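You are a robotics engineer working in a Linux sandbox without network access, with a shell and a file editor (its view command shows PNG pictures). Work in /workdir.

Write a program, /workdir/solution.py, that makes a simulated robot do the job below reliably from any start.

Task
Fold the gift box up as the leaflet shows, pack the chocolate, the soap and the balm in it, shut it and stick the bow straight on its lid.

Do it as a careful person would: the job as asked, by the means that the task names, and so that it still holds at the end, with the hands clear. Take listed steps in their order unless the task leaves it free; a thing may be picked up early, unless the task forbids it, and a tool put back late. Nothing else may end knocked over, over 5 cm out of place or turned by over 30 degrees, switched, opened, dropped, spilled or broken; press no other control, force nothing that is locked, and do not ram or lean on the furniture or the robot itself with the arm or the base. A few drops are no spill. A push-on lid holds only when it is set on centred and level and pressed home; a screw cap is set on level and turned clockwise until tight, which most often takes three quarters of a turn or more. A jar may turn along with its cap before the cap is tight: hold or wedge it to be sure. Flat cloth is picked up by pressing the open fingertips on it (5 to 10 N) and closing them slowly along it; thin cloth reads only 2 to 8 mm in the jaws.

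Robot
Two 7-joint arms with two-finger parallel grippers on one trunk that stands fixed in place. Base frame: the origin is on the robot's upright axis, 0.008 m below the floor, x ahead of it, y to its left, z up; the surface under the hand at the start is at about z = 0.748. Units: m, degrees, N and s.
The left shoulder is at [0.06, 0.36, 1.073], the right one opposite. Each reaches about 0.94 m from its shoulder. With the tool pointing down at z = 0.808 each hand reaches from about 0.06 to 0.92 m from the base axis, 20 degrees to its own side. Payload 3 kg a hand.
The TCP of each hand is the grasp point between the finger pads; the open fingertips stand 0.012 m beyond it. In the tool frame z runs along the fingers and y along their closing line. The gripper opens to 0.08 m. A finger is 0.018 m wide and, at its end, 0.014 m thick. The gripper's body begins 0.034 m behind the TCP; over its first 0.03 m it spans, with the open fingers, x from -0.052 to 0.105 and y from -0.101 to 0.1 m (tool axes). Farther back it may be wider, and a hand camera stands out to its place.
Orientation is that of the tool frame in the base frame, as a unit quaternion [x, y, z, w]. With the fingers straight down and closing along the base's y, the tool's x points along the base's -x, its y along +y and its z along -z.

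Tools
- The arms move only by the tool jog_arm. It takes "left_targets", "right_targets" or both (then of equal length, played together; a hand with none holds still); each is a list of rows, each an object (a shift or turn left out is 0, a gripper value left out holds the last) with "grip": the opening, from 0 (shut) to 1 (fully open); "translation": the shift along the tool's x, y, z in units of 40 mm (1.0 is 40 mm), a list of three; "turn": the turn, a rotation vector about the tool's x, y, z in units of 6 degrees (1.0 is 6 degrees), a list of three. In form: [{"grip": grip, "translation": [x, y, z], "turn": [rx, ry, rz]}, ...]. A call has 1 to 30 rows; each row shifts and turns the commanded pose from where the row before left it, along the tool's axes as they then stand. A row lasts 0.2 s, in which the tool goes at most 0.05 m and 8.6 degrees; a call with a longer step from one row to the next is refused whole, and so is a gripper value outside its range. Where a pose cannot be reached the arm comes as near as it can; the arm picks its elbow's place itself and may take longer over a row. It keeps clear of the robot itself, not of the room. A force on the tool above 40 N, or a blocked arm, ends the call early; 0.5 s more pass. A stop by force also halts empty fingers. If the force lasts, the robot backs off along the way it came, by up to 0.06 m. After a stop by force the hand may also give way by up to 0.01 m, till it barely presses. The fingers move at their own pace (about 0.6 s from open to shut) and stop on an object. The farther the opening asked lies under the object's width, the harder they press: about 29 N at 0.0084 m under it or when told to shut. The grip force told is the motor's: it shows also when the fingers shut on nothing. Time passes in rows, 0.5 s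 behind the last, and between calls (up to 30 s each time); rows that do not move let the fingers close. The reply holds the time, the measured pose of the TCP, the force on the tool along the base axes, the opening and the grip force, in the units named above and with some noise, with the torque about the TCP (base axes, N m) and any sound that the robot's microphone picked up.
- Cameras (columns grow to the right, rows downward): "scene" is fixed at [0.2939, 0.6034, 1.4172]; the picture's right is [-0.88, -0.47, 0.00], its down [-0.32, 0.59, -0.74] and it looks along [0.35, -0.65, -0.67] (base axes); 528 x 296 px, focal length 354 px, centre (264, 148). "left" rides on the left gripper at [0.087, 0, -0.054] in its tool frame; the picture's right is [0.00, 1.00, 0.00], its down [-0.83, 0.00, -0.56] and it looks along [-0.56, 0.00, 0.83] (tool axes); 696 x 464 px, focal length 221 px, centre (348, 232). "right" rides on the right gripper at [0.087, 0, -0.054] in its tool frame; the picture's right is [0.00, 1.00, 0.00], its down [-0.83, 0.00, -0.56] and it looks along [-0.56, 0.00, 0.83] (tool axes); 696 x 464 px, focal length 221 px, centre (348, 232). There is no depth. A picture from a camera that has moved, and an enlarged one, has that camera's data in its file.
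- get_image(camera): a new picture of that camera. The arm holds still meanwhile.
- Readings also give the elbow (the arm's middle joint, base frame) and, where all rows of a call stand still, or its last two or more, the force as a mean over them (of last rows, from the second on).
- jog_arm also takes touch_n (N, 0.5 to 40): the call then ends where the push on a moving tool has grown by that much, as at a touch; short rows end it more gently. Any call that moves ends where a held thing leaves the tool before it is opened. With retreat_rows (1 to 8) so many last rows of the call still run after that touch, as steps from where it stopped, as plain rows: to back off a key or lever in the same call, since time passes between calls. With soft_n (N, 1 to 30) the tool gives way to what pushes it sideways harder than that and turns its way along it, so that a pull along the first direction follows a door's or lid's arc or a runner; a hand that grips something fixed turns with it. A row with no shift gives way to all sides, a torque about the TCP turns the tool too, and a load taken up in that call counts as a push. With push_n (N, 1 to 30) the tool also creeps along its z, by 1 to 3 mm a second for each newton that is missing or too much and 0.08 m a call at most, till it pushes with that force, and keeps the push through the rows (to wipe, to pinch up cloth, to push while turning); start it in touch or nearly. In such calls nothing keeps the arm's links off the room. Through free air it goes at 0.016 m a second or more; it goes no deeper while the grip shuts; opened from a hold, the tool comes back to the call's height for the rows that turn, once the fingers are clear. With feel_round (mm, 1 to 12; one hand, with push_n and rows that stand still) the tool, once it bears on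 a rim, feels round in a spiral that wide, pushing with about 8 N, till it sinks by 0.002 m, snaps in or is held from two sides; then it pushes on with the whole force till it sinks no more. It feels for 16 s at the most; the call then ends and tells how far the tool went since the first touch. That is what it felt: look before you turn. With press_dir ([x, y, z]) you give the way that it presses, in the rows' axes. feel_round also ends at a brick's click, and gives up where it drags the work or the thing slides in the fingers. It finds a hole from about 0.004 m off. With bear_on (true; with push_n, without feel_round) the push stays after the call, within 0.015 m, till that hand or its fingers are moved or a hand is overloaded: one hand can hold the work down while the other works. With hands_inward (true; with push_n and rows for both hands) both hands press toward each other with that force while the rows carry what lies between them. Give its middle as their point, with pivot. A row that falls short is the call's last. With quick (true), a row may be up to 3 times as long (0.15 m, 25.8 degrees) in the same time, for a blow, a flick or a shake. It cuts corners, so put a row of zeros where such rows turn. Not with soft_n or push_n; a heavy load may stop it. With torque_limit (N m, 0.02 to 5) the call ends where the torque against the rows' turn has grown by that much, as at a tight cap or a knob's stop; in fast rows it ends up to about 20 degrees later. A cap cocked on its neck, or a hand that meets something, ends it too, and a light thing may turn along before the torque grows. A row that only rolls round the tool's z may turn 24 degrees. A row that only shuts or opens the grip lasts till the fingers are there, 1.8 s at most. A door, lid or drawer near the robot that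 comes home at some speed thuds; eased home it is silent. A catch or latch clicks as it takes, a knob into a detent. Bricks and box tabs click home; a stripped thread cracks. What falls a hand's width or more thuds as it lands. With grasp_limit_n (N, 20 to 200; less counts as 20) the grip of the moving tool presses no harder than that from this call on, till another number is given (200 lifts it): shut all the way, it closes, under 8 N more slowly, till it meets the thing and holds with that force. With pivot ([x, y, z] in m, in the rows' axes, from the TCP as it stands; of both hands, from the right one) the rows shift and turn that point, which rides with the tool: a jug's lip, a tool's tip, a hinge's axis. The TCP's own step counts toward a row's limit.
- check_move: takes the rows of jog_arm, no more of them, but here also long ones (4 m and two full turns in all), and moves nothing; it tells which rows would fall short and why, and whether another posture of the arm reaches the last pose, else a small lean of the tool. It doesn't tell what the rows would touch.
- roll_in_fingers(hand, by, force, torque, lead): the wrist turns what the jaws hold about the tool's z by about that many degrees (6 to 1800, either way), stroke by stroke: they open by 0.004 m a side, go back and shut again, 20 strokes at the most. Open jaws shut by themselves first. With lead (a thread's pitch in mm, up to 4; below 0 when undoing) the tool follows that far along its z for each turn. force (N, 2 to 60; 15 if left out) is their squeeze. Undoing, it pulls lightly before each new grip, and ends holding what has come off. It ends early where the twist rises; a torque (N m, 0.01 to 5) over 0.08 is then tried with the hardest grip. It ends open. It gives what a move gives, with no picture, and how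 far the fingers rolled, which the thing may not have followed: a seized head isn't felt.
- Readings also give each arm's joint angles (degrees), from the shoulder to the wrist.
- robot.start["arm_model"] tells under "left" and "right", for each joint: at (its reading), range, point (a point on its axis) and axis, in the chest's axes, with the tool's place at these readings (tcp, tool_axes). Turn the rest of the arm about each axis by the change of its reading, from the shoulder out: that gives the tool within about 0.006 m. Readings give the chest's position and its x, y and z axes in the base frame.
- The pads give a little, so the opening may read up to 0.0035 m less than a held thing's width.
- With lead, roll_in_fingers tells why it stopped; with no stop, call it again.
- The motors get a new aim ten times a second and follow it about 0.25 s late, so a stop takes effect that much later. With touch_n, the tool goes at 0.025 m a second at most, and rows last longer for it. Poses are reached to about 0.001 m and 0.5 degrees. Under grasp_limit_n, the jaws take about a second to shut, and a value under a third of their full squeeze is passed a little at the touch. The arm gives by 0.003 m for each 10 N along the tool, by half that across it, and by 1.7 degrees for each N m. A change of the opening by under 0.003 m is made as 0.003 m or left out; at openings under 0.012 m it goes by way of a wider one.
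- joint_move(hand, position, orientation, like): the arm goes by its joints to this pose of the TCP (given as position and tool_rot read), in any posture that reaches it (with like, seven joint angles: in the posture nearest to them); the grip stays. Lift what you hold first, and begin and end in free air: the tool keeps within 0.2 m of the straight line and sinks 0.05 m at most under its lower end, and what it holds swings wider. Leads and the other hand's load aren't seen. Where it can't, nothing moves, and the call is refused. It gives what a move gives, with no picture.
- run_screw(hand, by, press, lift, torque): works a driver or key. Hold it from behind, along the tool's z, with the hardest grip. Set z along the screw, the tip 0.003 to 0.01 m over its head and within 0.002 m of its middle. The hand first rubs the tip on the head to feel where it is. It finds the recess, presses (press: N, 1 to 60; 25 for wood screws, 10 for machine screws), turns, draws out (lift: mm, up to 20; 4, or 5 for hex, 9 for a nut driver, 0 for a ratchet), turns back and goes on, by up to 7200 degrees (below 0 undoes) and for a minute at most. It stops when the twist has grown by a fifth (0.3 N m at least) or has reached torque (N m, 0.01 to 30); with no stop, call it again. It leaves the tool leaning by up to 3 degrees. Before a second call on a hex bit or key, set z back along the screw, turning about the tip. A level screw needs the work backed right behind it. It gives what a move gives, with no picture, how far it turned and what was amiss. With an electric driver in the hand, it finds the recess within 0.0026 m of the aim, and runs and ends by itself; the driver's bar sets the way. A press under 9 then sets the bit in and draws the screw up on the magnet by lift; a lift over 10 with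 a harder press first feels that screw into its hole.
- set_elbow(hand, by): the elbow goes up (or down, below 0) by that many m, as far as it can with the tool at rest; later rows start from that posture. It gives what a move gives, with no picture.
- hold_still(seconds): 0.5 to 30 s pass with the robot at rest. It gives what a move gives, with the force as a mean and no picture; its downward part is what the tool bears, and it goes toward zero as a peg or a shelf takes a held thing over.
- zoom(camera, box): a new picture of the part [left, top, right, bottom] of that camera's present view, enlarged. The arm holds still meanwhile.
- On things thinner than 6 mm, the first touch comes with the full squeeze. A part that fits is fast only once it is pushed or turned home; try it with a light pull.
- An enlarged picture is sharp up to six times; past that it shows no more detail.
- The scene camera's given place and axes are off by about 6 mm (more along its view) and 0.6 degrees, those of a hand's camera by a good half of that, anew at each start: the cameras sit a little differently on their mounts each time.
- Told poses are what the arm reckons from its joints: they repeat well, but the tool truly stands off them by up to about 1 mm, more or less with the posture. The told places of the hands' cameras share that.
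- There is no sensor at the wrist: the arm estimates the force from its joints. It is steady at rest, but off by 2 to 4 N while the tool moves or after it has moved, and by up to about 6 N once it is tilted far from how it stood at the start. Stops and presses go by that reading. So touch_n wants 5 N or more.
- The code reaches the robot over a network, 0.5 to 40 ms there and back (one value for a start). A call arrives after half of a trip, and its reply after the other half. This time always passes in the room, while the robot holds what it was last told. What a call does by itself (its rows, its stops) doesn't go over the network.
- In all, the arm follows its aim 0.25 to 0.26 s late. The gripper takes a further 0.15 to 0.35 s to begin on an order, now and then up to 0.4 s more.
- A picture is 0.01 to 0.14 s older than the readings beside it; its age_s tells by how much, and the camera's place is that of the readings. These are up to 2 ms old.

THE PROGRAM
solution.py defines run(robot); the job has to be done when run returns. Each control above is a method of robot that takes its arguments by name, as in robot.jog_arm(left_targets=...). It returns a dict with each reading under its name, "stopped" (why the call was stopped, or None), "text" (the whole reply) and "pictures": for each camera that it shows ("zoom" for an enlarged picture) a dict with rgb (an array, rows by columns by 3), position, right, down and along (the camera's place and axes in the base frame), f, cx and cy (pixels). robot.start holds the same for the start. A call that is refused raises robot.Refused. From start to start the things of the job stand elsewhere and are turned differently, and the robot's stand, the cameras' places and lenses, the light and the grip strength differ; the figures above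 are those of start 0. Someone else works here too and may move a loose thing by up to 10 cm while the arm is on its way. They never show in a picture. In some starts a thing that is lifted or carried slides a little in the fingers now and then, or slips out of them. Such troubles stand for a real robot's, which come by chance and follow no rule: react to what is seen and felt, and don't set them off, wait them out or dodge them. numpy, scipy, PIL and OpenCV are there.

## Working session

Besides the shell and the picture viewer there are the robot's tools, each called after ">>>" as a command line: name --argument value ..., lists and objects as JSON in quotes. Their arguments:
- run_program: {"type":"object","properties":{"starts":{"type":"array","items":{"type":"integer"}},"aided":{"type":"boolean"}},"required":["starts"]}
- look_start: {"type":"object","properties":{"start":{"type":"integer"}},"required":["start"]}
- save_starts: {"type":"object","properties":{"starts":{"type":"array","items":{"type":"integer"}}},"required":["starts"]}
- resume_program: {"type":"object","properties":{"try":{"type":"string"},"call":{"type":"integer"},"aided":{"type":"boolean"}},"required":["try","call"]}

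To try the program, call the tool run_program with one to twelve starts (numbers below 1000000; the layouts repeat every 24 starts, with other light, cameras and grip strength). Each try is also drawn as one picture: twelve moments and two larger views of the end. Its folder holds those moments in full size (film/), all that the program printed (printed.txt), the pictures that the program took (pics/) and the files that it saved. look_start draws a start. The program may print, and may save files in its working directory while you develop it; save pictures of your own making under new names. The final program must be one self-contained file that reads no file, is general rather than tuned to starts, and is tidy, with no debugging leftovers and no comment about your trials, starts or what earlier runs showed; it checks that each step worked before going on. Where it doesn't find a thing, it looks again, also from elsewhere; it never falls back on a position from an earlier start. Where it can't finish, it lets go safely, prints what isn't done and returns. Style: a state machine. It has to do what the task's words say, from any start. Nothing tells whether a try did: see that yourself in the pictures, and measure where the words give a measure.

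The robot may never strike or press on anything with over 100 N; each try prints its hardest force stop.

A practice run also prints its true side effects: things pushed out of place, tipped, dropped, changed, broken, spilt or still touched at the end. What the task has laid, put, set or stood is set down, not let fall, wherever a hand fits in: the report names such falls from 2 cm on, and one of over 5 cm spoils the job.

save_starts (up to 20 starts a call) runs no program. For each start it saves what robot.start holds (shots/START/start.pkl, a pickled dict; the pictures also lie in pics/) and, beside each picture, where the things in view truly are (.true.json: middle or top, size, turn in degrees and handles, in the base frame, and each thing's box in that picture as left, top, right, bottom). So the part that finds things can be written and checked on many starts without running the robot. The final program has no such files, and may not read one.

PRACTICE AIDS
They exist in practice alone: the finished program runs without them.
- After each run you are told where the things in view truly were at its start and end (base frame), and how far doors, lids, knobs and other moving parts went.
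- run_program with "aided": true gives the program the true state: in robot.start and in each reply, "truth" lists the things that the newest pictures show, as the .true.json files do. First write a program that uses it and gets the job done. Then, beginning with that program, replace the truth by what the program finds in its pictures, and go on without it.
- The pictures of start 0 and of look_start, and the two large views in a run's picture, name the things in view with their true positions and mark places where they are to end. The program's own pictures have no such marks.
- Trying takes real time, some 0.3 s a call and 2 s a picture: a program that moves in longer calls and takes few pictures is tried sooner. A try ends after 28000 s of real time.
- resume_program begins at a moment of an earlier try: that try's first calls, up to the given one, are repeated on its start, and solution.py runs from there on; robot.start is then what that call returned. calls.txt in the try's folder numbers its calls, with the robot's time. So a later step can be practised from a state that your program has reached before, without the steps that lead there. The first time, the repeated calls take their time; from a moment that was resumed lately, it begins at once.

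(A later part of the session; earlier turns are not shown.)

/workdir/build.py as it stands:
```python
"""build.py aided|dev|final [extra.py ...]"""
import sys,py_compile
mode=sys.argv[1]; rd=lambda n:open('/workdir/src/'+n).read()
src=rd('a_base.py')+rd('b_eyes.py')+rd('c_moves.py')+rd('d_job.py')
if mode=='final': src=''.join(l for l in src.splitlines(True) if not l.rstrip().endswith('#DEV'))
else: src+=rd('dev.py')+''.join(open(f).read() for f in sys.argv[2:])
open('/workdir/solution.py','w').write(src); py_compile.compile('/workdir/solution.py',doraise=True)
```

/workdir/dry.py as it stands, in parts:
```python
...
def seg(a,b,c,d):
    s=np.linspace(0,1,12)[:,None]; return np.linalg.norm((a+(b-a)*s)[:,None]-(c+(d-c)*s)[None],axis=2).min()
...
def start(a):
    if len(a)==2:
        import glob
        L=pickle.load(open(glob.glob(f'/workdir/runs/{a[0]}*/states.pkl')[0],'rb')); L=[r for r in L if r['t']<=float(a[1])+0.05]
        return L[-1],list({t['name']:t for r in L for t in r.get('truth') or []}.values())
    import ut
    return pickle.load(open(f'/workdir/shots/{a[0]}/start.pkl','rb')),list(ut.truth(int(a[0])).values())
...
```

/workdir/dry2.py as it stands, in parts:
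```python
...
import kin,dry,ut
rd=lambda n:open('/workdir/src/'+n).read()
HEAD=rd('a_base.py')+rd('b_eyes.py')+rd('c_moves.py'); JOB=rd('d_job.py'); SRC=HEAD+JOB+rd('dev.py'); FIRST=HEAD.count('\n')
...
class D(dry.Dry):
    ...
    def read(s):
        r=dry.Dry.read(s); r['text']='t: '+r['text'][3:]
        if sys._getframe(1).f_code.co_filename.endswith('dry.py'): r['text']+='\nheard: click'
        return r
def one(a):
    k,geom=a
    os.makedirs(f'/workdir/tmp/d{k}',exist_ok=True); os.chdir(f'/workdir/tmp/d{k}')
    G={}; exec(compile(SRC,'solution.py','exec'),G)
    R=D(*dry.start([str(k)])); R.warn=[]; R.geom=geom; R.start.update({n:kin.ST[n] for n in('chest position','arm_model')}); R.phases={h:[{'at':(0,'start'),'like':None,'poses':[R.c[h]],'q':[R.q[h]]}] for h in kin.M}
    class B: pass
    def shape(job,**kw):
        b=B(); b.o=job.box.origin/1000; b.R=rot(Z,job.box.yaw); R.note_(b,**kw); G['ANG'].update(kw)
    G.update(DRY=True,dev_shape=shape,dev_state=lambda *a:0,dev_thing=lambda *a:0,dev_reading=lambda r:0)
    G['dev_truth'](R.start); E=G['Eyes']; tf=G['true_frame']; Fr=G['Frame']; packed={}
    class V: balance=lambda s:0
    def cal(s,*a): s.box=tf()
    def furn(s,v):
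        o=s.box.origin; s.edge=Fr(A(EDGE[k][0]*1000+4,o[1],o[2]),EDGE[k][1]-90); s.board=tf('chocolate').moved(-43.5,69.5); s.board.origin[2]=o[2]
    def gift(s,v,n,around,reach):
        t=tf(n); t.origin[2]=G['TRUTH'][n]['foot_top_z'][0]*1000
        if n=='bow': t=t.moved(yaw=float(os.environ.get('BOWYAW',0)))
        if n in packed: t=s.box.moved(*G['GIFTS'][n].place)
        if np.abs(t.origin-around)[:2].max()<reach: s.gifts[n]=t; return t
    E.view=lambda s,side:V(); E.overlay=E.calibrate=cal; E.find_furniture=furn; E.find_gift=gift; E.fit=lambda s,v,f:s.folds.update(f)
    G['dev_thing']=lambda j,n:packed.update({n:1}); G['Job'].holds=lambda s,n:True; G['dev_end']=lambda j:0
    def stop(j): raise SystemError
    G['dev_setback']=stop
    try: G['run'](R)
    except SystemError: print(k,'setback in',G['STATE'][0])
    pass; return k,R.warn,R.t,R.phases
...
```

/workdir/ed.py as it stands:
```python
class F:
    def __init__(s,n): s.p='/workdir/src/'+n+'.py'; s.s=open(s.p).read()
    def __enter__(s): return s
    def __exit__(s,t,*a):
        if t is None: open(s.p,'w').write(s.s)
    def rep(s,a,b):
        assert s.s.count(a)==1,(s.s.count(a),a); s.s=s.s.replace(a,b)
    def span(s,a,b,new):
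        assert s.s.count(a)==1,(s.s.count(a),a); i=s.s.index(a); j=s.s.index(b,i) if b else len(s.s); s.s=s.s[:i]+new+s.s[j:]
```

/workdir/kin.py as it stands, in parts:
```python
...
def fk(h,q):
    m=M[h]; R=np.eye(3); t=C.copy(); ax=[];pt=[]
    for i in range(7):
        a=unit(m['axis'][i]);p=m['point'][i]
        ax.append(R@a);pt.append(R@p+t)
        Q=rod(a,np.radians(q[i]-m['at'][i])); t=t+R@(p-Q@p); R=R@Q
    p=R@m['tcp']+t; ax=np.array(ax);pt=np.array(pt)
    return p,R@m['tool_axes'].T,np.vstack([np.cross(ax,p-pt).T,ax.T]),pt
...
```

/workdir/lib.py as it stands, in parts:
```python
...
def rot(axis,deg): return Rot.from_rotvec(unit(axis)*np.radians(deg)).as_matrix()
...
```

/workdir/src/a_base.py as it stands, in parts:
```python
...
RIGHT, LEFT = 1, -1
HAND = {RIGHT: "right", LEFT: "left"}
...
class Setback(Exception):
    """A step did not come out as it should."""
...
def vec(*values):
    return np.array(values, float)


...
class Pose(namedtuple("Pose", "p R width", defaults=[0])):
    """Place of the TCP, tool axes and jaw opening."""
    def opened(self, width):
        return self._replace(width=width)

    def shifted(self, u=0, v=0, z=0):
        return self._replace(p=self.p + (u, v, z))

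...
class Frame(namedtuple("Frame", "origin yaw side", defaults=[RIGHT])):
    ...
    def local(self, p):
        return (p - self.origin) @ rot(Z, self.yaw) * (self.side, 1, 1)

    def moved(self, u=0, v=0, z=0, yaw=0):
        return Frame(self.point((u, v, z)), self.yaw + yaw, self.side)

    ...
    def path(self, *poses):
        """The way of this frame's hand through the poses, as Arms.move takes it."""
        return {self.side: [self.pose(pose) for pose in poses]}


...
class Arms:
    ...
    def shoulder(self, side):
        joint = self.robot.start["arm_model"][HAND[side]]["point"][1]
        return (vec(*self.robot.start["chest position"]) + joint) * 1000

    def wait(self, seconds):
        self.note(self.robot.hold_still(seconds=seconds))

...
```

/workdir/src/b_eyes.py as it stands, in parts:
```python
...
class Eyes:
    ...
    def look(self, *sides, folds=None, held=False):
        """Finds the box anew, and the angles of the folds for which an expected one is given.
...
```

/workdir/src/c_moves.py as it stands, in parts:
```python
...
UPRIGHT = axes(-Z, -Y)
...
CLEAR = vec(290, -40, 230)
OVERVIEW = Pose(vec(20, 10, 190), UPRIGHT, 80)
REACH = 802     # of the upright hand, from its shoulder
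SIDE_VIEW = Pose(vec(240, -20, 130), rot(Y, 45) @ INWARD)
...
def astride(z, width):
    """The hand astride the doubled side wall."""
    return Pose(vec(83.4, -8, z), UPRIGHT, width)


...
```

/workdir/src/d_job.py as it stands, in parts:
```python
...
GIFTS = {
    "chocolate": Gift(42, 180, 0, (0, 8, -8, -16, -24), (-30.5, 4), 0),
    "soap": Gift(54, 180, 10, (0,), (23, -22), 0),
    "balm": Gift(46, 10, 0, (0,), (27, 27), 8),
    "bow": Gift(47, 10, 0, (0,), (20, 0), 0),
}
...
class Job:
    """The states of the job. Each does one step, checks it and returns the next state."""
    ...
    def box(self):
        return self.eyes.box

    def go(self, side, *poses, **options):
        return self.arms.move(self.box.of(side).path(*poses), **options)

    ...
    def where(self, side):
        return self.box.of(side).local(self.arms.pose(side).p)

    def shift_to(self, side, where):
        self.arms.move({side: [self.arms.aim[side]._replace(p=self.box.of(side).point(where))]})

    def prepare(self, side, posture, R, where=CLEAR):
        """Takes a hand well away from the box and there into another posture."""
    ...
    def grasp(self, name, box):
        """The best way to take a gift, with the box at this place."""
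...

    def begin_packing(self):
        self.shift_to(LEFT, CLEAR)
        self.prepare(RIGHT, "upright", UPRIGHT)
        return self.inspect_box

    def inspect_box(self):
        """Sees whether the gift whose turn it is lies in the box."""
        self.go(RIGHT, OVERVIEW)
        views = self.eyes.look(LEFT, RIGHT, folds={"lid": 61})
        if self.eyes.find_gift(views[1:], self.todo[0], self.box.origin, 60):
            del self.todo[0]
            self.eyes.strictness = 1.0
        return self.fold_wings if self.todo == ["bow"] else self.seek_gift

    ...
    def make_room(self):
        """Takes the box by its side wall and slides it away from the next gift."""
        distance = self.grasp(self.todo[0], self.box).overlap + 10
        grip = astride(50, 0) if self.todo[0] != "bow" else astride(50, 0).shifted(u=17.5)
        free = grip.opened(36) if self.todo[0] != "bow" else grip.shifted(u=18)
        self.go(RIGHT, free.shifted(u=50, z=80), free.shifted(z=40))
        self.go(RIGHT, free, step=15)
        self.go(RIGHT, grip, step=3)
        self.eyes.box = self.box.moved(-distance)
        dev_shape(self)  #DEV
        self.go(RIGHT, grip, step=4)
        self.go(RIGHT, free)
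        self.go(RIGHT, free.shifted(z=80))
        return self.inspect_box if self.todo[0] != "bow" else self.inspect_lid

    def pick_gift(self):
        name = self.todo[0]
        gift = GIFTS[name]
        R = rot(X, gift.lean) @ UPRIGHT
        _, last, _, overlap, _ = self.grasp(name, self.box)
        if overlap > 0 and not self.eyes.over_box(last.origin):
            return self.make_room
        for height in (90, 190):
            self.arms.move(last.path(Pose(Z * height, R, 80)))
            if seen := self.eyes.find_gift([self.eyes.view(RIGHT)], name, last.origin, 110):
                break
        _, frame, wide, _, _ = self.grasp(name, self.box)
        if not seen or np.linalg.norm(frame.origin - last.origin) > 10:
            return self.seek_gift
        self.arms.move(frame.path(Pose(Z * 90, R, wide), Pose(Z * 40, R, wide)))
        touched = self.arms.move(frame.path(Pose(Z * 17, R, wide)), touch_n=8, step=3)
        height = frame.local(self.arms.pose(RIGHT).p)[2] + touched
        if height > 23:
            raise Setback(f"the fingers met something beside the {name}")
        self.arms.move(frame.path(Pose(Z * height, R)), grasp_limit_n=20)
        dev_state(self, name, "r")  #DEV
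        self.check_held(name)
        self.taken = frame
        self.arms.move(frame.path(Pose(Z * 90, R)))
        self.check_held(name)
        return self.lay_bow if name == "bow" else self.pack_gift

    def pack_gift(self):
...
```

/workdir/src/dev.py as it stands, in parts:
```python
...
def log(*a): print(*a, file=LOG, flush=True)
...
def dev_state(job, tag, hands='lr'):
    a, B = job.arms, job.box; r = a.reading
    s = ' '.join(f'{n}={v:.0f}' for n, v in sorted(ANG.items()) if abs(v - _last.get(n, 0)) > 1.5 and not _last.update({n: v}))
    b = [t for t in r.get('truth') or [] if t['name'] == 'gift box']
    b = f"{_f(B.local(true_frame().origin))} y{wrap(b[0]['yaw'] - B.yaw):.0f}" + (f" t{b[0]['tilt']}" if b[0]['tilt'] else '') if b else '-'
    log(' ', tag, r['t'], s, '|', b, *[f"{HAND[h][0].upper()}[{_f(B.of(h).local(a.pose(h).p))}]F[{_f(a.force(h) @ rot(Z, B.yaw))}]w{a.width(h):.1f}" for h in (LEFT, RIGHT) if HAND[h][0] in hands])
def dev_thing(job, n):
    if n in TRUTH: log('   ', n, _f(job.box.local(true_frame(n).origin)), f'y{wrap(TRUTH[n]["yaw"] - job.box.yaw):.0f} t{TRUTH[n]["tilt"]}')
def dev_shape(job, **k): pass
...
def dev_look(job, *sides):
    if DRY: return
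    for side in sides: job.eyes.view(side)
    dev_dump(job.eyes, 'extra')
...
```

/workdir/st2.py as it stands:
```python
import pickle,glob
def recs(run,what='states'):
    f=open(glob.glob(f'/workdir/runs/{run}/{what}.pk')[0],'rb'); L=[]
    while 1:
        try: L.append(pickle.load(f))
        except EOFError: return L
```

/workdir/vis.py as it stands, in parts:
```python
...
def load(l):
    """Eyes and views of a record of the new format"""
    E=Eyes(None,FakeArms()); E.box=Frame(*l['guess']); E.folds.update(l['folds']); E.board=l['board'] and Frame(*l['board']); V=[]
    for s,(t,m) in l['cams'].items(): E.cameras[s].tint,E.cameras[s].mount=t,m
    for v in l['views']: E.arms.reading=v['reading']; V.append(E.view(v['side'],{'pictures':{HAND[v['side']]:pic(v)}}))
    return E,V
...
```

```bash
cd /workdir && cat > tmp/e.py <<'E'
import sys; sys.path.insert(0,'/workdir')
from ed import F
with F('d_job') as f:
    f.rep('''    def begin_packing(self):''','''    def overreach(self):
        """How far the box stands too far left for the right hand to pack it."""
        u, v, _ = self.box.local(self.arms.shoulder(RIGHT))
        return max(u - GIFTS["chocolate"].place[0] - np.sqrt(max(REACH ** 2 - v ** 2, 0)), 0)

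    def overview(self):
        self.go(RIGHT, Pose(vec(20 + self.overreach(), 10, 190), UPRIGHT, 80))

    def push_box(self, side, distance):
        """Slides the box away from this side: by its wall, or from outside if it is shut."""
        shut = self.todo == ["bow"]
        grip = astride(50, 0).shifted(u=17.5 * shut)
        free = grip.shifted(u=18) if shut else grip.opened(36)
        self.go(side, free.shifted(u=50, z=80), free.shifted(z=40))
        self.go(side, free, step=15)
        self.go(side, grip, step=3)
        self.eyes.box = self.box.moved(-side * distance)
        dev_shape(self)  #DEV
        self.go(side, grip, step=4)
        dev_state(self, "pushed", HAND[side][0])  #DEV
        self.go(side, free)
        self.go(side, free.shifted(z=80))

    def begin_packing(self):''')
    f.s=f.s.replace("self.go(RIGHT, OVERVIEW)","self.overview()")
    f.span('''        """Takes the box by its side wall and slides''','''        return self.inspect_box if''','''        """The right hand slides the box away from the next gift."""
        distance = self.grasp(self.todo[0], self.box).overlap + 10
        self.shift_to(LEFT, CLEAR + X * distance / 2)
        self.push_box(RIGHT, distance)
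''')
    f.rep('''        return self.lay_bow if name == "bow" else self.pack_gift
''','''        return self.bring_back

    def bring_back(self):
        """If need be, the left hand slides the box back within the right hand's reach."""
        if distance := self.overreach():
            self.shift_to(RIGHT, vec(210 + distance, -10, 95))
            self.prepare(LEFT, "upright", UPRIGHT)
            self.push_box(LEFT, distance + 10)
            self.shift_to(LEFT, vec(110, -10, 190))
            self.eyes.look(LEFT)
            self.shift_to(LEFT, CLEAR)
        return self.lay_bow if self.todo == ["bow"] else self.pack_gift
''')
with F('c_moves') as f:
    f.rep("OVERVIEW = Pose(vec(20, 10, 190), UPRIGHT, 80)\n","")
s=open('/workdir/dry2.py').read()
if 'MOVE' not in s:
    s=s.replace("        if n in packed: t=","""        mv=eval(os.environ.get('MOVE','{}'))
        if n in mv and G['STATE'][0]!='survey' and (n!='bow' or s.folds['lid']>160): t=moved.setdefault(n,s.box.moved(*mv[n]))
        if n in packed: t=""").replace("packed={}","packed={}; moved={}")
    open('/workdir/dry2.py','w').write(s)
E
python3 tmp/e.py; MOVE="{'soap':(113,0,0,0),'bow':(112,0,0,0)}" python3 dry2.py | awk '$1>400'; python3 - <<'E'
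import sys; sys.path.insert(0,'/workdir')
import pickle,numpy as np,kin
P=pickle.load(open('/workdir/tmp/phases.pkl','rb'))
for k in(0,6,19,17,12,2,15):
    for x in P[k]['left']:
        if x['at'][1] in('fold_tuck','bring_back','shut_lid'): print(k,x['at'],np.round(x['o'][:2]*1000),np.round(x['q'][0]),round(max(kin.fk('left',q)[2][1] if 0 else 0 for q in x['q'])))
E
sed -n 1,30p kin.py
```

```text
584 fold_wings rJ2:8(s2 x3)
585 fold_wings rJ2:5(s2 x18)
586 fold_wings rJ2:5(s2 x18)
590 fold_wings rJ2:7(s2 x4)
594 fold_wings arms.fore/body:-8(s1 x8)
t 465
0 (390, 'fold_tuck') [570.  40.] [-87.  56.  99. 134. -57.  75. -44.] 0
0 (646, 'shut_lid') [568. 133.] [-64.  26.  43. 115.  28.  92.  41.] 0
6 (390, 'fold_tuck') [570.  40.] [-87.  56.  99. 134. -57.  75. -44.] 0
6 (646, 'shut_lid') [568. 133.] [-64.  26.  43. 115.  28.  91.  41.] 0
19 (390, 'fold_tuck') [570.  40.] [-87.  56.  98. 135. -58.  74. -44.] 0
19 (646, 'shut_lid') [568. 133.] [-64.  27.  43. 115.  28.  90.  40.] 0
17 (390, 'fold_tuck') [570.  40.] [-87.  56.  99. 134. -57.  75. -44.] 0
17 (646, 'shut_lid') [567. 147.] [-65.  27.  42. 114.  28.  92.  40.] 0
12 (390, 'fold_tuck') [570.  40.] [-87.  56.  99. 134. -57.  75. -44.] 0
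12 (646, 'shut_lid') [567. 159.] [-66.  27.  42. 113.  27.  93.  40.] 0
2 (390, 'fold_tuck') [570. 161.] [-103.   60.   99.  137.  -61.   76.  -52.] 0
2 (545, 'bring_back') [559. 307.] [-117.   50.   94.  133.  -56.   66.   17.] 0
2 (646, 'shut_lid') [568. 224.] [-69.  29.  38. 112.  25.  94.  38.] 0
2 (545, 'bring_back') [563. 272.] [-115.   50.   96.  136.  -56.   66.   21.] 0
15 (390, 'fold_tuck') [570.  90.] [-94.  58.  99. 136. -59.  75. -47.] 0
15 (545, 'bring_back') [560. 263.] [-115.   50.   97.  135.  -56.   67.   20.] 0
15 (646, 'shut_lid') [563. 227.] [-69.  29.  38. 110.  23.  96.  38.] 0
15 (545, 'bring_back') [559. 275.] [-115.   50.   96.  134.  -56.   67.   19.] 0
import pickle,numpy as np
from lib import *
ST=pickle.load(open('/workdir/shots/19/start.pkl','rb'))
M={h:{k:np.array(v,float) for k,v in m.items()} for h,m in ST['arm_model'].items()}
C=A(*ST['chest position']); LIM=M['left']['range']
def rod(a,t):
    K=np.array([[0,-a[2],a[1]],[a[2],0,-a[0]],[-a[1],a[0],0]]); return np.eye(3)+np.sin(t)*K+(1-np.cos(t))*K@K
def fk(h,q):
    m=M[h]; R=np.eye(3); t=C.copy(); ax=[];pt=[]
    for i in range(7):
        a=unit(m['axis'][i]);p=m['point'][i]
        ax.append(R@a);pt.append(R@p+t)
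        Q=rod(a,np.radians(q[i]-m['at'][i])); t=t+R@(p-Q@p); R=R@Q
    p=R@m['tcp']+t; ax=np.array(ax);pt=np.array(pt)
    return p,R@m['tool_axes'].T,np.vstack([np.cross(ax,p-pt).T,ax.T]),pt
def step(h,q,p,R,W=np.ones(7),n=4):
    q=q.copy()
    for _ in range(n):
        p0,R0,J,_=fk(h,q); E=R@R0.T
        e=np.r_[p-p0,0.5*A(E[2,1]-E[1,2],E[0,2]-E[2,0],E[1,0]-E[0,1])]
        w=W.copy()
        for _ in range(3):
            dq=np.degrees(w*(J.T@np.linalg.solve((J*w)@J.T+1e-5*np.eye(6),e)))
            bad=((q+dq<LIM[:,0])|(q+dq>LIM[:,1]))&(w>0)
            if not bad.any(): break
            w[bad]=0
        q=np.clip(q+dq*min(1,10/(np.abs(dq).max()+1e-9)),LIM[:,0],LIM[:,1])
        if np.abs(e).max()<2e-3: break
    return q,np.linalg.norm(p-fk(h,q)[0])
class Fake:
```

```bash
cd /workdir && sed -n 594p src/d_job.py; cat dry.py | sed -n 1,75p
```

```text
            self.go(side, *[wing_pinch(50, angle) for angle in np.linspace(25, 100, 6)])
"""dry.py RUN T | START : kinematic run of solution.py with clearance warnings (uses ex() notes for the box's shape)"""
import sys,pickle,os,inspect,numpy as np
from lib import *
import kin,geo
from scipy.spatial import ConvexHull
def near(h,p,R,like):
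    q=np.clip(A(*like),kin.LIM[:,0]+1,kin.LIM[:,1]-1); p0,R0=kin.fk(h,q)[:2]; rv=Rot.from_matrix(R0.T@R).as_rotvec()
    for f in np.linspace(0.1,1,10): q,e=kin.step(h,q,p0+(p-p0)*f,R0@Rot.from_rotvec(rv*f).as_matrix(),n=8)
    F=kin.family(h,q,25); return F[np.argmin(((F-like)**2).sum(1))],e
def seg(a,b,c,d):
    s=np.linspace(0,1,12)[:,None]; return np.linalg.norm((a+(b-a)*s)[:,None]-(c+(d-c)*s)[None],axis=2).min()
class Dry(kin.Fake):
    B=None; k={}; geom=True; out=print; lim=5; jlim=8
    def note_(s,B,**k):
        s.B=B; s.k={**s.k,**k}; s.P=geo.S(geo.panels(**{n:v for n,v in s.k.items() if v is not None})) if s.geom and not s.k.get('off') else {}
    def joint_move(s,hand,position,orientation,like=None):
        s.c[hand]=(A(*position),Rot.from_quat(orientation).as_matrix()); s.q[hand],e=near(hand,*s.c[hand],like)
        s.W={}; s.check([hand]); s.report('JM SHORT' if e>0.002 else ''); s.t+=3; return s.read()
    def jog_arm(s,**k):
        hs=[h for h in kin.M if k.get(h+'_targets')]; n=len(k[hs[0]+'_targets']); s.W={}; note=''
        for i in range(n):
            for h in hs:
                r=k[h+'_targets'][i]; assert np.linalg.norm(r['translation'])<=1.25 and (np.linalg.norm(r['turn'])<=8.6/6 or np.linalg.norm(r['turn'][:2])<1e-6),r
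            note=kin.Fake.jog_arm(s,**{h+'_targets':k[h+'_targets'][i:i+1] for h in hs})['text'][4:] or note; s.t-=0.5; s.check(hs,i)
        s.t+=0.5; s.report(note); return s.read()
    def check(s,hs,i=0):
        def w(n,d):
            if d<s.W.get(n,(1e9,))[0]: s.W[n]=(d,i)
        for h in hs:
            m=np.minimum(s.q[h]-kin.LIM[:,0],kin.LIM[:,1]-s.q[h])
            for j in np.where(m<s.jlim)[0]: w(f'{h[0]}J{j+1}',m[j])
        pt={h:kin.fk(h,s.q[h])[3] for h in kin.M}
        L={}
        for h in kin.M:
            p,R=s.c[h]; z=R[:,2]; q=pt[h]
            L[h]=[('fore',q[3],q[4],140),('wr',q[4],p-z*.21,80),('fl',p-z*.26,p-z*.1,65),('body',p-z*.07-R[:,1]*.08,p-z*.07+R[:,1]*.08,36),('cam',p-z*.067,p-z*.067+R[:,0]*.09,36)]
        if np.linalg.norm(s.c['left'][0]-s.c['right'][0])<0.45:
            d,n=min((seg(*x[1:3],*y[1:3])*1000-x[3]-y[3]-20*({x[0],y[0]}=={'fore','body'}),x[0]+'/'+y[0]) for x in L['left'] for y in L['right'])
            if d<0: w('arms.'+n,d)
        if s.B is None: return
        B=s.B
        for h in hs:
            d=(pt[h][4][2]-B.o[2])*1000-60
            if d<35 and (B.R.T@(pt[h][4]-B.o))[1]>-0.14: w(h[0]+'.wrist5/table',d)
        if not s.geom: return
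        H={h:geo.hand(B.R.T@(s.c[h][0]-B.o)*1000,B.R.T@s.c[h][1],s.w[h]*1000) for h in kin.M}
        O={'o.'+n:geo.hs(q) for n,q in H['left' if hs[-1]=='right' else 'right'].items()} if np.linalg.norm(s.c['left'][0]-s.c['right'][0])<0.3 else {}
        for h in hs:
            for n,q in H[h].items():
                fin=n[0]=='f'; on=q[q[:,1]>-100]
                if len(on) and on[:,2].min()<(0 if fin else 12 if on[np.argmin(on[:,2]),0]<250 else 36): w(f'{h[0]}.{n}/table',on[:,2].min())
                lo,hi=q.min(0)-s.lim,q.max(0)+s.lim; e=None
                for m,p in {**s.P,**(O if h==hs[-1] else {})}.items():
                    if fin and m in s.k.get('touch','').split(): continue
                    p=p[((p>lo)&(p<hi)).all(1)]
                    if len(p):
                        e=ConvexHull(q).equations if e is None else e
                        d=(p@e[:,:3].T+e[:,3]).max(1).min()
                        if d<(2 if fin else s.lim): w(f'{h[0]}.{n[:2] if fin else n}/{m}',d)
    def report(s,note):
        if s.W or note:
            ln=[f.lineno for f in inspect.stack(0) if f.filename=='solution.py' and f.lineno>s.first]
            s.out(f'L{ln[0]-s.first if ln else 0}',note,' '.join(f'{n}:{d:.0f}@{i}' for n,(d,i) in s.W.items()))
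def load():
    src=open('/workdir/solution.py').read(); G={}; os.chdir('/workdir/tmp'); exec(compile(src,'solution.py','exec'),G)
    Dry.first=src[:src.index('#JOB')].count('\n'); return G
def start(a):
    if len(a)==2:
        import glob
        L=pickle.load(open(glob.glob(f'/workdir/runs/{a[0]}*/states.pkl')[0],'rb')); L=[r for r in L if r['t']<=float(a[1])+0.05]
        return L[-1],list({t['name']:t for r in L for t in r.get('truth') or []}.values())
    import ut
    return pickle.load(open(f'/workdir/shots/{a[0]}/start.pkl','rb')),list(ut.truth(int(a[0])).values())
if __name__=='__main__':
    G=load(); R=Dry(*start(sys.argv[1:])); G['ex']=R.note_; G['DRY']=True
```

```bash
cd /workdir && cat > tmp/aa.py <<'E'
"""arm-arm margins per state from tmp/phases.pkl is not possible; run dry with larger threshold"""
import sys; sys.path.insert(0,'/workdir')
import numpy as np, dry2, kin, dry
from dry import seg
def one(k):
    out={}; chk=dry2.D.check
    def check(s,hs,i=0):
        w=s.where(); pt={h:kin.fk(h,s.q[h])[3] for h in kin.M}; L={}
        for h in kin.M:
            p,R=s.c[h]; z=R[:,2]; q=pt[h]
            L[h]=[('fore',q[3],q[4],140),('wr',q[4],p-z*.21,80),('fl',p-z*.26,p-z*.1,65),('body',p-z*.07-R[:,1]*.08,p-z*.07+R[:,1]*.08,36),('cam',p-z*.067,p-z*.067+R[:,0]*.09,36)]
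        d,n=min((seg(*x[1:3],*y[1:3])*1000-x[3]-y[3]-20*({x[0],y[0]}=={'fore','body'}),x[0]+'/'+y[0]) for x in L['left'] for y in L['right'])
        if d<25: out[w,n]=min(out.get((w,n),(99,)),(d,s.B.o[1]*1000 if s.B else 0))
        e=640-pt['left'][3][1]*1000
        if e<10 and k in(0,6,19): out[w,'elbow']=min(out.get((w,'elbow'),(99,)),(e,s.B.o[1]*1000 if s.B else 0))
    dry2.D.check=check
    dry2.one((k,False)); dry2.D.check=chk; return out
if __name__=='__main__':
    from multiprocessing import Pool
    ks=[int(a) for a in sys.argv[1:]] or range(24)
    R=Pool().map(one,ks); keys=sorted({k for r in R for k in r})
    for k in keys:
        print(*k[0],k[1],*[f'{d:.0f}@y{y:.0f}' for d,y in sorted(r[k] for r in R if k in r)[:6]])
E
python3 tmp/aa.py 0 2 23 15 1 3; echo; MOVE="{'soap':(113,0,0,0),'bow':(112,0,0,0)}" python3 tmp/aa.py 0 2 6 15 | awk '$1>400'
```

```text
184 fold_back fore/fore 23@y223
226 hold_front elbow 6@y40
328 lock_side body/fl 17@y90 17@y75 17@y161 17@y40 17@y45 17@y115
328 lock_side fl/body 17@y130 17@y296 17@y210 17@y225 17@y250 17@y180
332 lock_side body/fl 3@y90 3@y75 3@y40 3@y161 3@y45 3@y115
332 lock_side fl/body 3@y130 3@y296 3@y210 3@y250 3@y225 3@y180
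339 lock_side body/fl 9@y90 9@y75 9@y40 9@y45
339 lock_side fl/body 9@y130 9@y296 9@y210 9@y225 9@y250 9@y180
339 lock_side fore/wr 1@y161 6@y115
340 lock_side body/fl 0@y90 0@y75 0@y40 0@y161 0@y45 0@y115
340 lock_side fl/body 0@y130 0@y296 0@y210 0@y225 0@y250 0@y180
340 lock_side fore/wr 1@y161 6@y115
343 lock_side fl/body 11@y296 11@y130 11@y210 11@y225 11@y250 11@y180
347 lock_side body/fl 5@y75 5@y90 5@y161 5@y40 5@y45 5@y115
347 lock_side fl/body 5@y130 5@y296 5@y210 5@y225 5@y250 5@y180
401 fold_tuck wr/wr 2@y75 2@y115 2@y45 2@y161 2@y90 2@y40
408 fold_tuck wr/wr 14@y75 14@y90 14@y40 14@y45 14@y115 14@y161
594 fold_wings fore/body 1@y214 6@y187 9@y171 11@y143 21@y94
599 fold_wings fore/body 12@y214 17@y187 22@y171 24@y143
661 shut_lid fore/body 20@y214 22@y187 23@y171 23@y143 25@y94

401 fold_tuck wr/wr 2@y161 2@y90 2@y40 2@y40
408 fold_tuck wr/wr 14@y90 14@y40 14@y40 14@y161
594 fold_wings fore/body -2@y227 -1@y224 14@y133 15@y133
599 fold_wings fore/body 9@y227 10@y224
661 shut_lid fore/body 19@y227 20@y224 24@y133 24@y133
```

```bash
cd /workdir && cat opt1.py | head -40; sed -n 30,70p kin.py
```

```text
from opt import *
np.set_printoptions(linewidth=200)
h={'l':'left','r':'right'}[sys.argv[1]]; j=int(sys.argv[2])
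D=pickle.load(open('tmp/phases.pkl','rb')); ks=list(D); PH=[D[k][h][j] for k in D]; mid=np.mean([p['poses'][0][0] for p in PH],0)
likes=cands(h,(mid,PH[0]['poses'][0][1])); M,q0,q1=run(h,PH,likes); c=cost(M)
print(h,PH[0]['at'])
for i in np.argsort(c)[:int((sys.argv[3:] or [4])[0])]: print(f'{c[i]:.0f}',tuple(int(x) for x in likes[i]),' '.join(f'{n}{v[i]:.0f}' for n,v in M.items()),np.round(q1[i].mean(0)).astype(int))
class Fake:
    """kinematics only"""
    class Refused(Exception): pass
    def __init__(s,st=ST,truth=None):
        s.q={h:A(*st[h+'_joint angles']) for h in M}; s.w={h:0.08 for h in M}; s.t=0; s.truth=truth; s.note=''
        s.c={h:fk(h,s.q[h])[:2] for h in M}; s.start=s.read(); s.trace={h:[] for h in M}
    def read(s):
        r={'t':round(s.t,1),'stopped':None,'text':'t: '+s.note,'truth':s.truth}; s.note=''
        for h in M:
            p,R,_,pt=fk(h,s.q[h]); r.update({h+'_position':p,h+'_tool_rot':Rot.from_matrix(R).as_quat(),h+'_force':[0,0,0],h+'_grasp_force':0,h+'_width':max(s.w[h],0.0019),h+'_joint angles':s.q[h],h+'_elbow':pt[3]})
        return r
    def jog_arm(s,**k):
        for h in M:
            rows=k.get(h+'_targets') or []
            for row in rows:
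                p,R=s.c[h]; d=R@A(*row.get('translation',(0,0,0)))*0.04; rv=np.radians(A(*row.get('turn',(0,0,0)))*6)
                q0=s.q[h]
                for f in(0.5,1):
                    s.c[h]=(p+d*f,R@Rot.from_rotvec(rv*f).as_matrix()); s.q[h],e=step(h,s.q[h],*s.c[h])
                if e>0.002: s.note=f'\n{h} SHORT {e:.3f}'
                s.trace[h].append(s.q[h]); s.w[h]=row.get('grip',s.w[h]/0.08)*0.08
            if rows: n=len(rows)
        s.t+=0.2*n+0.5; return s.read()
    def hold_still(s,seconds): s.t+=seconds; return s.read()
    def zoom(s,**k): return {}
def family(h,q,n=60):
    """self motion through q"""
    p,R=fk(h,q)[:2]; out=[]
    for sg in(-1,1):
        c=q.copy(); d=None; L=[]
        for i in range(n):
            v=np.linalg.svd(fk(h,c)[2])[2][-1]
            v=v*(sg*np.sign(v[2]) if d is None else np.sign(v@d)); d=v
            c=c+v*6
            if ((c<LIM[:,0])|(c>LIM[:,1])).any(): break
            c,_=step(h,c,p,R); L.append(c)
        out=L[::-1]+[q] if sg<0 else out+L
    return np.array(out)
```

```bash
cd /workdir && python3 dry2.py >/dev/null; python3 - <<'E'
import sys; sys.path.insert(0,'/workdir')
import pickle,numpy as np,kin
from dry import seg
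P=pickle.load(open('/workdir/tmp/phases.pkl','rb'))
for h in kin.M: print(h,[(i,x['at'][1]) for i,x in enumerate(P[2][h])])
for k in (2,0):
    ph={h:[x for x in P[k][h] if x['at'][1]=='fold_wings'][0] for h in kin.M}
    for h,o in(('left','right'),('right','left')):
        best=(9,)
        # other hand at rest poses: take all
        for i,q in enumerate(ph[h]['q']):
            pt=kin.fk(h,q)[3]
            d=abs(pt[4][1]-ph[h]['o'][1]+(1 if h=='left' else -1))
            if d<best[0]: best=(d,np.round(q),np.round((pt[3]-ph[h]['o'])*1000),np.round((pt[4]-ph[h]['o'])*1000),np.round((ph[h]['poses'][i][0]-ph[h]['poses'][i][1][:,2]*.21-ph[h]['o'])*1000))
        print(k,h,*best[1:])
E
cat opt.py | head -50
```

```text
left [(0, 'start'), (1, 'grip_front'), (2, 'hold_front'), (3, 'hold_front'), (4, 'fold_tuck'), (5, 'fold_wings'), (6, 'insert_wings'), (7, 'shut_lid')]
right [(0, 'start'), (1, 'grip_front'), (2, 'hold_front'), (3, 'hold_front'), (4, 'begin_packing'), (5, 'fold_wings'), (6, 'insert_wings'), (7, 'shut_lid'), (8, 'begin_bow')]
2 left [ 66.  35. -52. 132.  42.  10.  -3.] [-361.  -32.  571.] [-91.  17. 291.] [-15.  36. 331.]
2 right [ 52.  50. -11.  77. -22.  42.  61.] [-315. -352.  482.] [ -47. -116.  319.] [ -7. -39. 331.]
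0 left [ 81.  42. -55. 120.  31.  21.  18.] [-406.   87.  528.] [-90.  57. 296.] [-12.  37. 331.]
0 right [ 51.  31. -21. 111. -24.  26.  60.] [-342. -242.  555.] [ -58. -111.  318.] [-10. -38. 331.]
"""opt.py [hand [phase..]] : best 'like' postures for the phases in tmp/phases.pkl (from dry2.py)"""
import os; os.environ['OMP_NUM_THREADS']=os.environ['OPENBLAS_NUM_THREADS']='1'
import sys,pickle,numpy as np,kin
from lib import *
LIM=kin.LIM
WALL=np.array([735,810,900,830,830,875,735,895,775,800,875,785,810,870,865,895,780,765,910,740,890,805,800,800])+10
def fk(h,q):
    m=kin.M[h]; N=len(q); R=np.tile(np.eye(3),(N,1,1)); t=np.tile(kin.C,(N,1)); ax=[];pt=[]
    for i in range(7):
        a=unit(m['axis'][i]);p=m['point'][i]; ax.append(R@a); w=R@p+t; pt.append(w)
        K=np.array([[0,-a[2],a[1]],[a[2],0,-a[0]],[-a[1],a[0],0]]); th=np.radians(q[:,i]-m['at'][i])[:,None,None]
        R=R@(np.eye(3)+np.sin(th)*K+(1-np.cos(th))*(K@K)); t=w-R@p
    p=R@m['tcp']+t; ax=np.stack(ax,1);pt=np.stack(pt,1)
    return p,R@m['tool_axes'].T,np.concatenate([np.cross(ax,p[:,None]-pt),ax],2).transpose(0,2,1),pt
def step(h,q,p,R,n=2):
    for _ in range(n):
        p0,R0,J,pt=fk(h,q); e=np.c_[p-p0,Rot.from_matrix(R@R0.transpose(0,2,1)).as_rotvec()]; w=np.ones_like(q)
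        for _ in range(2):
            Jw=J*w[:,None]; dq=np.degrees((Jw.transpose(0,2,1)@np.linalg.solve(Jw@J.transpose(0,2,1)+1e-5*np.eye(6),e[...,None]))[...,0])
            bad=((q+dq<LIM[:,0])|(q+dq>LIM[:,1]))
            if not bad.any(): break
            w[bad]=0
        q=np.clip(q+dq*np.minimum(1,12/(np.abs(dq).max(1,keepdims=True)+1e-9)),LIM[:,0],LIM[:,1])
    return q,np.linalg.norm(e,axis=1),pt
def cands(h,pose,n=1500,gap=22):
    q=np.random.default_rng(0).uniform(LIM[:,0],LIM[:,1],(n,7)); q,e,_=step(h,q,pose[0][None],pose[1][None],45)
    q=q[(e<1e-3)&(np.minimum(q-LIM[:,0],LIM[:,1]-q).min(1)>5)&(np.abs(q[:,0])<110)&(np.abs(q[:,2])<125)]; out=[]
    for c in q:
        if all(np.linalg.norm(c-o)>gap for o in out): out.append(c)
    return np.round(np.array(out))
def run(h,PH,likes):
    K,L=len(PH),len(likes); like=np.repeat(likes,K,0); n=max(len(p['poses']) for p in PH)
    at=lambda i,j:np.concatenate([np.array([p['poses'][min(i,len(p['poses'])-1)][j] for p in PH])]*L)
    q=like.copy(); P,R=at(0,0),at(0,1)
    for _ in range(8):
        q,e,_=step(h,q,P,R,3); v=np.linalg.svd(fk(h,q)[2])[2][:,-1]; q=q+v*np.clip(((like-q)*v).sum(1,keepdims=True),-8,8)
    q,e,_=step(h,q,P,R,3); q0=q; sg=1 if h=='left' else -1
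    o=np.concatenate([np.array([p['o'] for p in PH])]*L); M={}; JJ=[]
    def m(k,v): M.setdefault(k,[]).append(v)
    for i in range(n):
        qo=q; P=at(i,0); q,e,pt=step(h,q,P,at(i,1),3)
        m('lim',np.minimum(q-LIM[:,0],LIM[:,1]-q).min(1)); JJ.append(np.minimum(q-LIM[:,0],LIM[:,1]-q).reshape(L,K,7).min(1)); m('dq',-np.abs(q-qo).max(1)); m('err',-e*1000)
        m('low',(np.minimum(pt[:,3,2]+np.maximum(0,0.3-pt[:,3,0]),pt[:,4,2]+np.maximum(0,0.33-pt[:,4,0]))-o[:,2])*1000); m('far',870-pt[:,4,0]*1000)
        m('side',(sg*(pt[:,3:5,1]-P[:,1:2])).min(1)*1000+np.maximum(0,sg*(P[:,1]-o[:,1]))*1000); m('elb',sg*pt[:,3,1]*1000); m('j4',q[:,3]); m('wall',np.tile(WALL,L)-np.maximum(pt[:,3,1],pt[:,4,1])*1000)
    M={k:np.array(v).reshape(n,L,K) for k,v in M.items()}; W={'J':np.min(JJ,0).argmin(1)+1,'@':M['lim'].min(2).argmin(0),'/':np.full(L,n),'s':M['lim'].min(0).argmin(1),'dq@':M['dq'].min(2).argmin(0)}
    return {**{k:v.min((0,2)) for k,v in M.items()},**W},q0.reshape(L,K,7),q.reshape(L,K,7)
def cost(M):
    f=lambda k,want,s:(np.maximum(0,want-M[k])/s)**2
    return f('lim',22,8)+f('dq',-14,10)+f('err',-2,5)+f('low',150,25)+f('far',120,30)+np.minimum(f('side',210,45),8)+f('elb',300,50)+f('j4',55,15)+f('wall',115,8)
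def swing(h,a,b):
```

```bash
cd /workdir && python3 - <<'E'
import sys; sys.path.insert(0,'/workdir')
from ed import F
with F('d_job') as f: f.rep("((RIGHT, 35), (LEFT, 52))","((RIGHT, 28), (LEFT, 52))")
with F('c_moves') as f: f.rep("(-40, 45, 65, 125, -45, 65, 30)","(-40, 15, 25, 125, -10, 60, 20)")
E
MOVE="{'soap':(113,0,0,0),'bow':(112,0,0,0)}" python3 tmp/aa.py 0 2 6 15 | awk '$1>400'; MOVE="{'soap':(113,0,0,0),'bow':(112,0,0,0)}" python3 dry2.py -g 2 15 0 | awk '$1>420'; cat mkres.py
```

```text
401 fold_tuck wr/wr 2@y161 2@y90 2@y40 2@y40
408 fold_tuck wr/wr 14@y90 14@y40 14@y40 14@y161
594 fold_wings fore/body 12@y227 13@y224
599 fold_wings fore/body 24@y227 25@y224
661 shut_lid fore/body 19@y227 20@y224 24@y133 24@y133
511 make_room r.f+/rfe:-7(s15 x3) r.f+/ri:-6(s2 x3) r.f+/ro:-5(s2 x3) r.f+/rt:-4(s0 x3) r.f-/rfe:-0(s15 x3) r.f-/ro:-2(s15 x3) r.f-/rt:-1(s15 x3)
546 bring_back l.f+/lfe:-0(s15 x2) l.f+/lo:-2(s15 x2) l.f+/lt:-1(s15 x2) l.f-/lfe:-7(s15 x2) l.f-/li:-6(s2 x2) l.f-/lo:-6(s15 x2) l.f-/lt:-4(s2 x2)
562 pack_gift r.block/lid:3(s2 x3) r.body/li:4(s0 x3) r.body/lo:4(s0 x3) r.body/lt:4(s0 x3) r.body/ri:3(s0 x3) r.body/ro:3(s0 x3) r.body/rt:3(s0 x3)
567 pack_gift r.block/lid:3(s2 x3) r.body/li:4(s0 x3) r.body/lo:4(s0 x3) r.body/lt:4(s0 x3) r.body/ri:3(s0 x3) r.body/ro:3(s0 x3) r.body/rt:3(s0 x3)
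578 fold_wings l.body/table:-14(s0 x1)
584 fold_wings rJ2:8(s2 x1)
585 fold_wings rJ2:5(s2 x2)
586 fold_wings rJ2:5(s2 x2)
590 fold_wings rJ2:7(s2 x1)
654 shut_lid l.f+/lbe:-0(s0 x3)
t 492
"""mkres.py RUN STATE [nth] [stop_state] : writes tmp/res.py (build.py dev tmp/res.py) and prints the call to resume at"""
import sys,st2
run,name=sys.argv[1:3]; n=int(sys.argv[3]) if sys.argv[3:] else 1
_,t,code=[r for r in st2.recs(run,'jobs') if r[0]==name][n-1]
s='def dev_begin(job, state):\n'+''.join(f'    {c}\n' for c in code)+f'    return job.{name}\n'
if sys.argv[4:]: s+=f'Job.{sys.argv[4]} = lambda self: None\n'
open('/workdir/tmp/res.py','w').write(s)
print([l for l in open(f'/workdir/runs/{run}/calls.txt') if l[0].isdigit() and abs(float(l.split()[1])-t)<0.06])
```

```bash
cd /workdir && cat > tmp/slips.py <<'E'
import sys; sys.path.insert(0,'/workdir')
import st2,glob,numpy as np,pickle
from lib import rot,Z
for a in sys.argv[1:]:
  for d in sorted(glob.glob(f'/workdir/runs/{a}*')):
    run=d.split('/')[-1]; R=st2.recs(run); B=None
    T=[(float(l.split()[1]),l.split()[0]) for l in open(d+'/log.txt') if l[0].islower() and len(l.split())==2]
    for i,r in enumerate(R):
        st=([n for t,n in T if t<r['t']] or [''])[-1]
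        for t in r.get('truth') or []:
            if t['name']=='gift box': B=t
        if st in('pick_gift','pack_gift','lay_bow','bring_back') and 'left the tool' in (r['stopped'] or ''):
            j=i
            while R[j]['right_position'][2]>B['centre'][2]+0.035: j-=1
            loc=lambda p:np.round((np.array(p)-B['centre'])*1000@rot(Z,B['yaw']))
            print(run,st,f"w{R[j]['right_width']*1000:.0f} dt{r['t']-R[j]['t']:.1f}",r['stopped'][:18],'from',loc(R[j]['right_position']),'at',loc(r['right_position']))
E
python3 tmp/slips.py 061 062 063 064 065 066 068
```

```text
063_start55 pick_gift w44 dt1.2 stopped in row 2 ( from [221.  74.  26.] at [220.  74. 109.]
063_start55 pack_gift w44 dt3.1 stopped in row 8 ( from [221.  72.  25.] at [119. -11. 106.]
065_start57 pack_gift w41 dt3.2 stopped in row 9 ( from [314. -34.  24.] at [ 67. -10.  95.]
066_start69 pack_gift w53 dt2.6 stopped in row 5 ( from [233.  26.  25.] at [115. -12.  96.]
066_start70 pick_gift w44 dt1.2 stopped in row 2 ( from [248. 158.  26.] at [248. 157. 100.]
066_start70 lay_bow w46 dt2.6 stopped in row 5 ( from [324. 236.  24.] at [222. 156. 102.]
068_start63 pack_gift w55 dt2.9 stopped in row 4 ( from [233.  23.  19.] at [163. -10.  96.]
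068_start70 pack_gift w42 dt2.8 stopped in row 7 ( from [338.  85.  24.] at [176. -12.  95.]
068_start75 pick_gift w42 dt1.3 stopped in row 2 ( from [320.   9.  24.] at [320.   9.  97.]
```

```bash
cd /workdir && cat > tmp/drop.py <<'E'

# ---- recovery test: lets gifts fall on the way to the box
_pack, _lay, _PLAN = Job.pack_gift, Job.lay_bow, {}
def _plan(job):
    if not _PLAN:
        rng = np.random.default_rng(int(job.robot.start['pictures']['left']['rgb'].sum()) % 100000)
        _PLAN.update({n: rng.uniform(85, 150) if rng.random() < 0.5 else None for n in GIFTS})
        log('PLAN', _PLAN)
    u, _PLAN[job.todo[0]] = _PLAN[job.todo[0]], None
    return u
def _drop(job, u, z, R):
    job.go(RIGHT, Pose(vec(200, -10, z), R), Pose(vec(u, -10, z), R), step=30)
    job.go(RIGHT, Pose(vec(u - 10, -10, z), R, 70))
    job.arms.wait(1)
    dev_look(job, RIGHT); dev_thing(job, job.todo[0])
    raise Setback('test drop')
def pack_gift(self):
    if u := _plan(self): _drop(self, u, 95, rot(X, GIFTS[self.todo[0]].lean) @ UPRIGHT)
    return _pack(self)
def lay_bow(self):
    if u := _plan(self): _drop(self, u, 110, UPRIGHT)
    return _lay(self)
Job.pack_gift, Job.lay_bow = pack_gift, lay_bow
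E
python3 build.py dev tmp/drop.py
```

```text
(no output)
```

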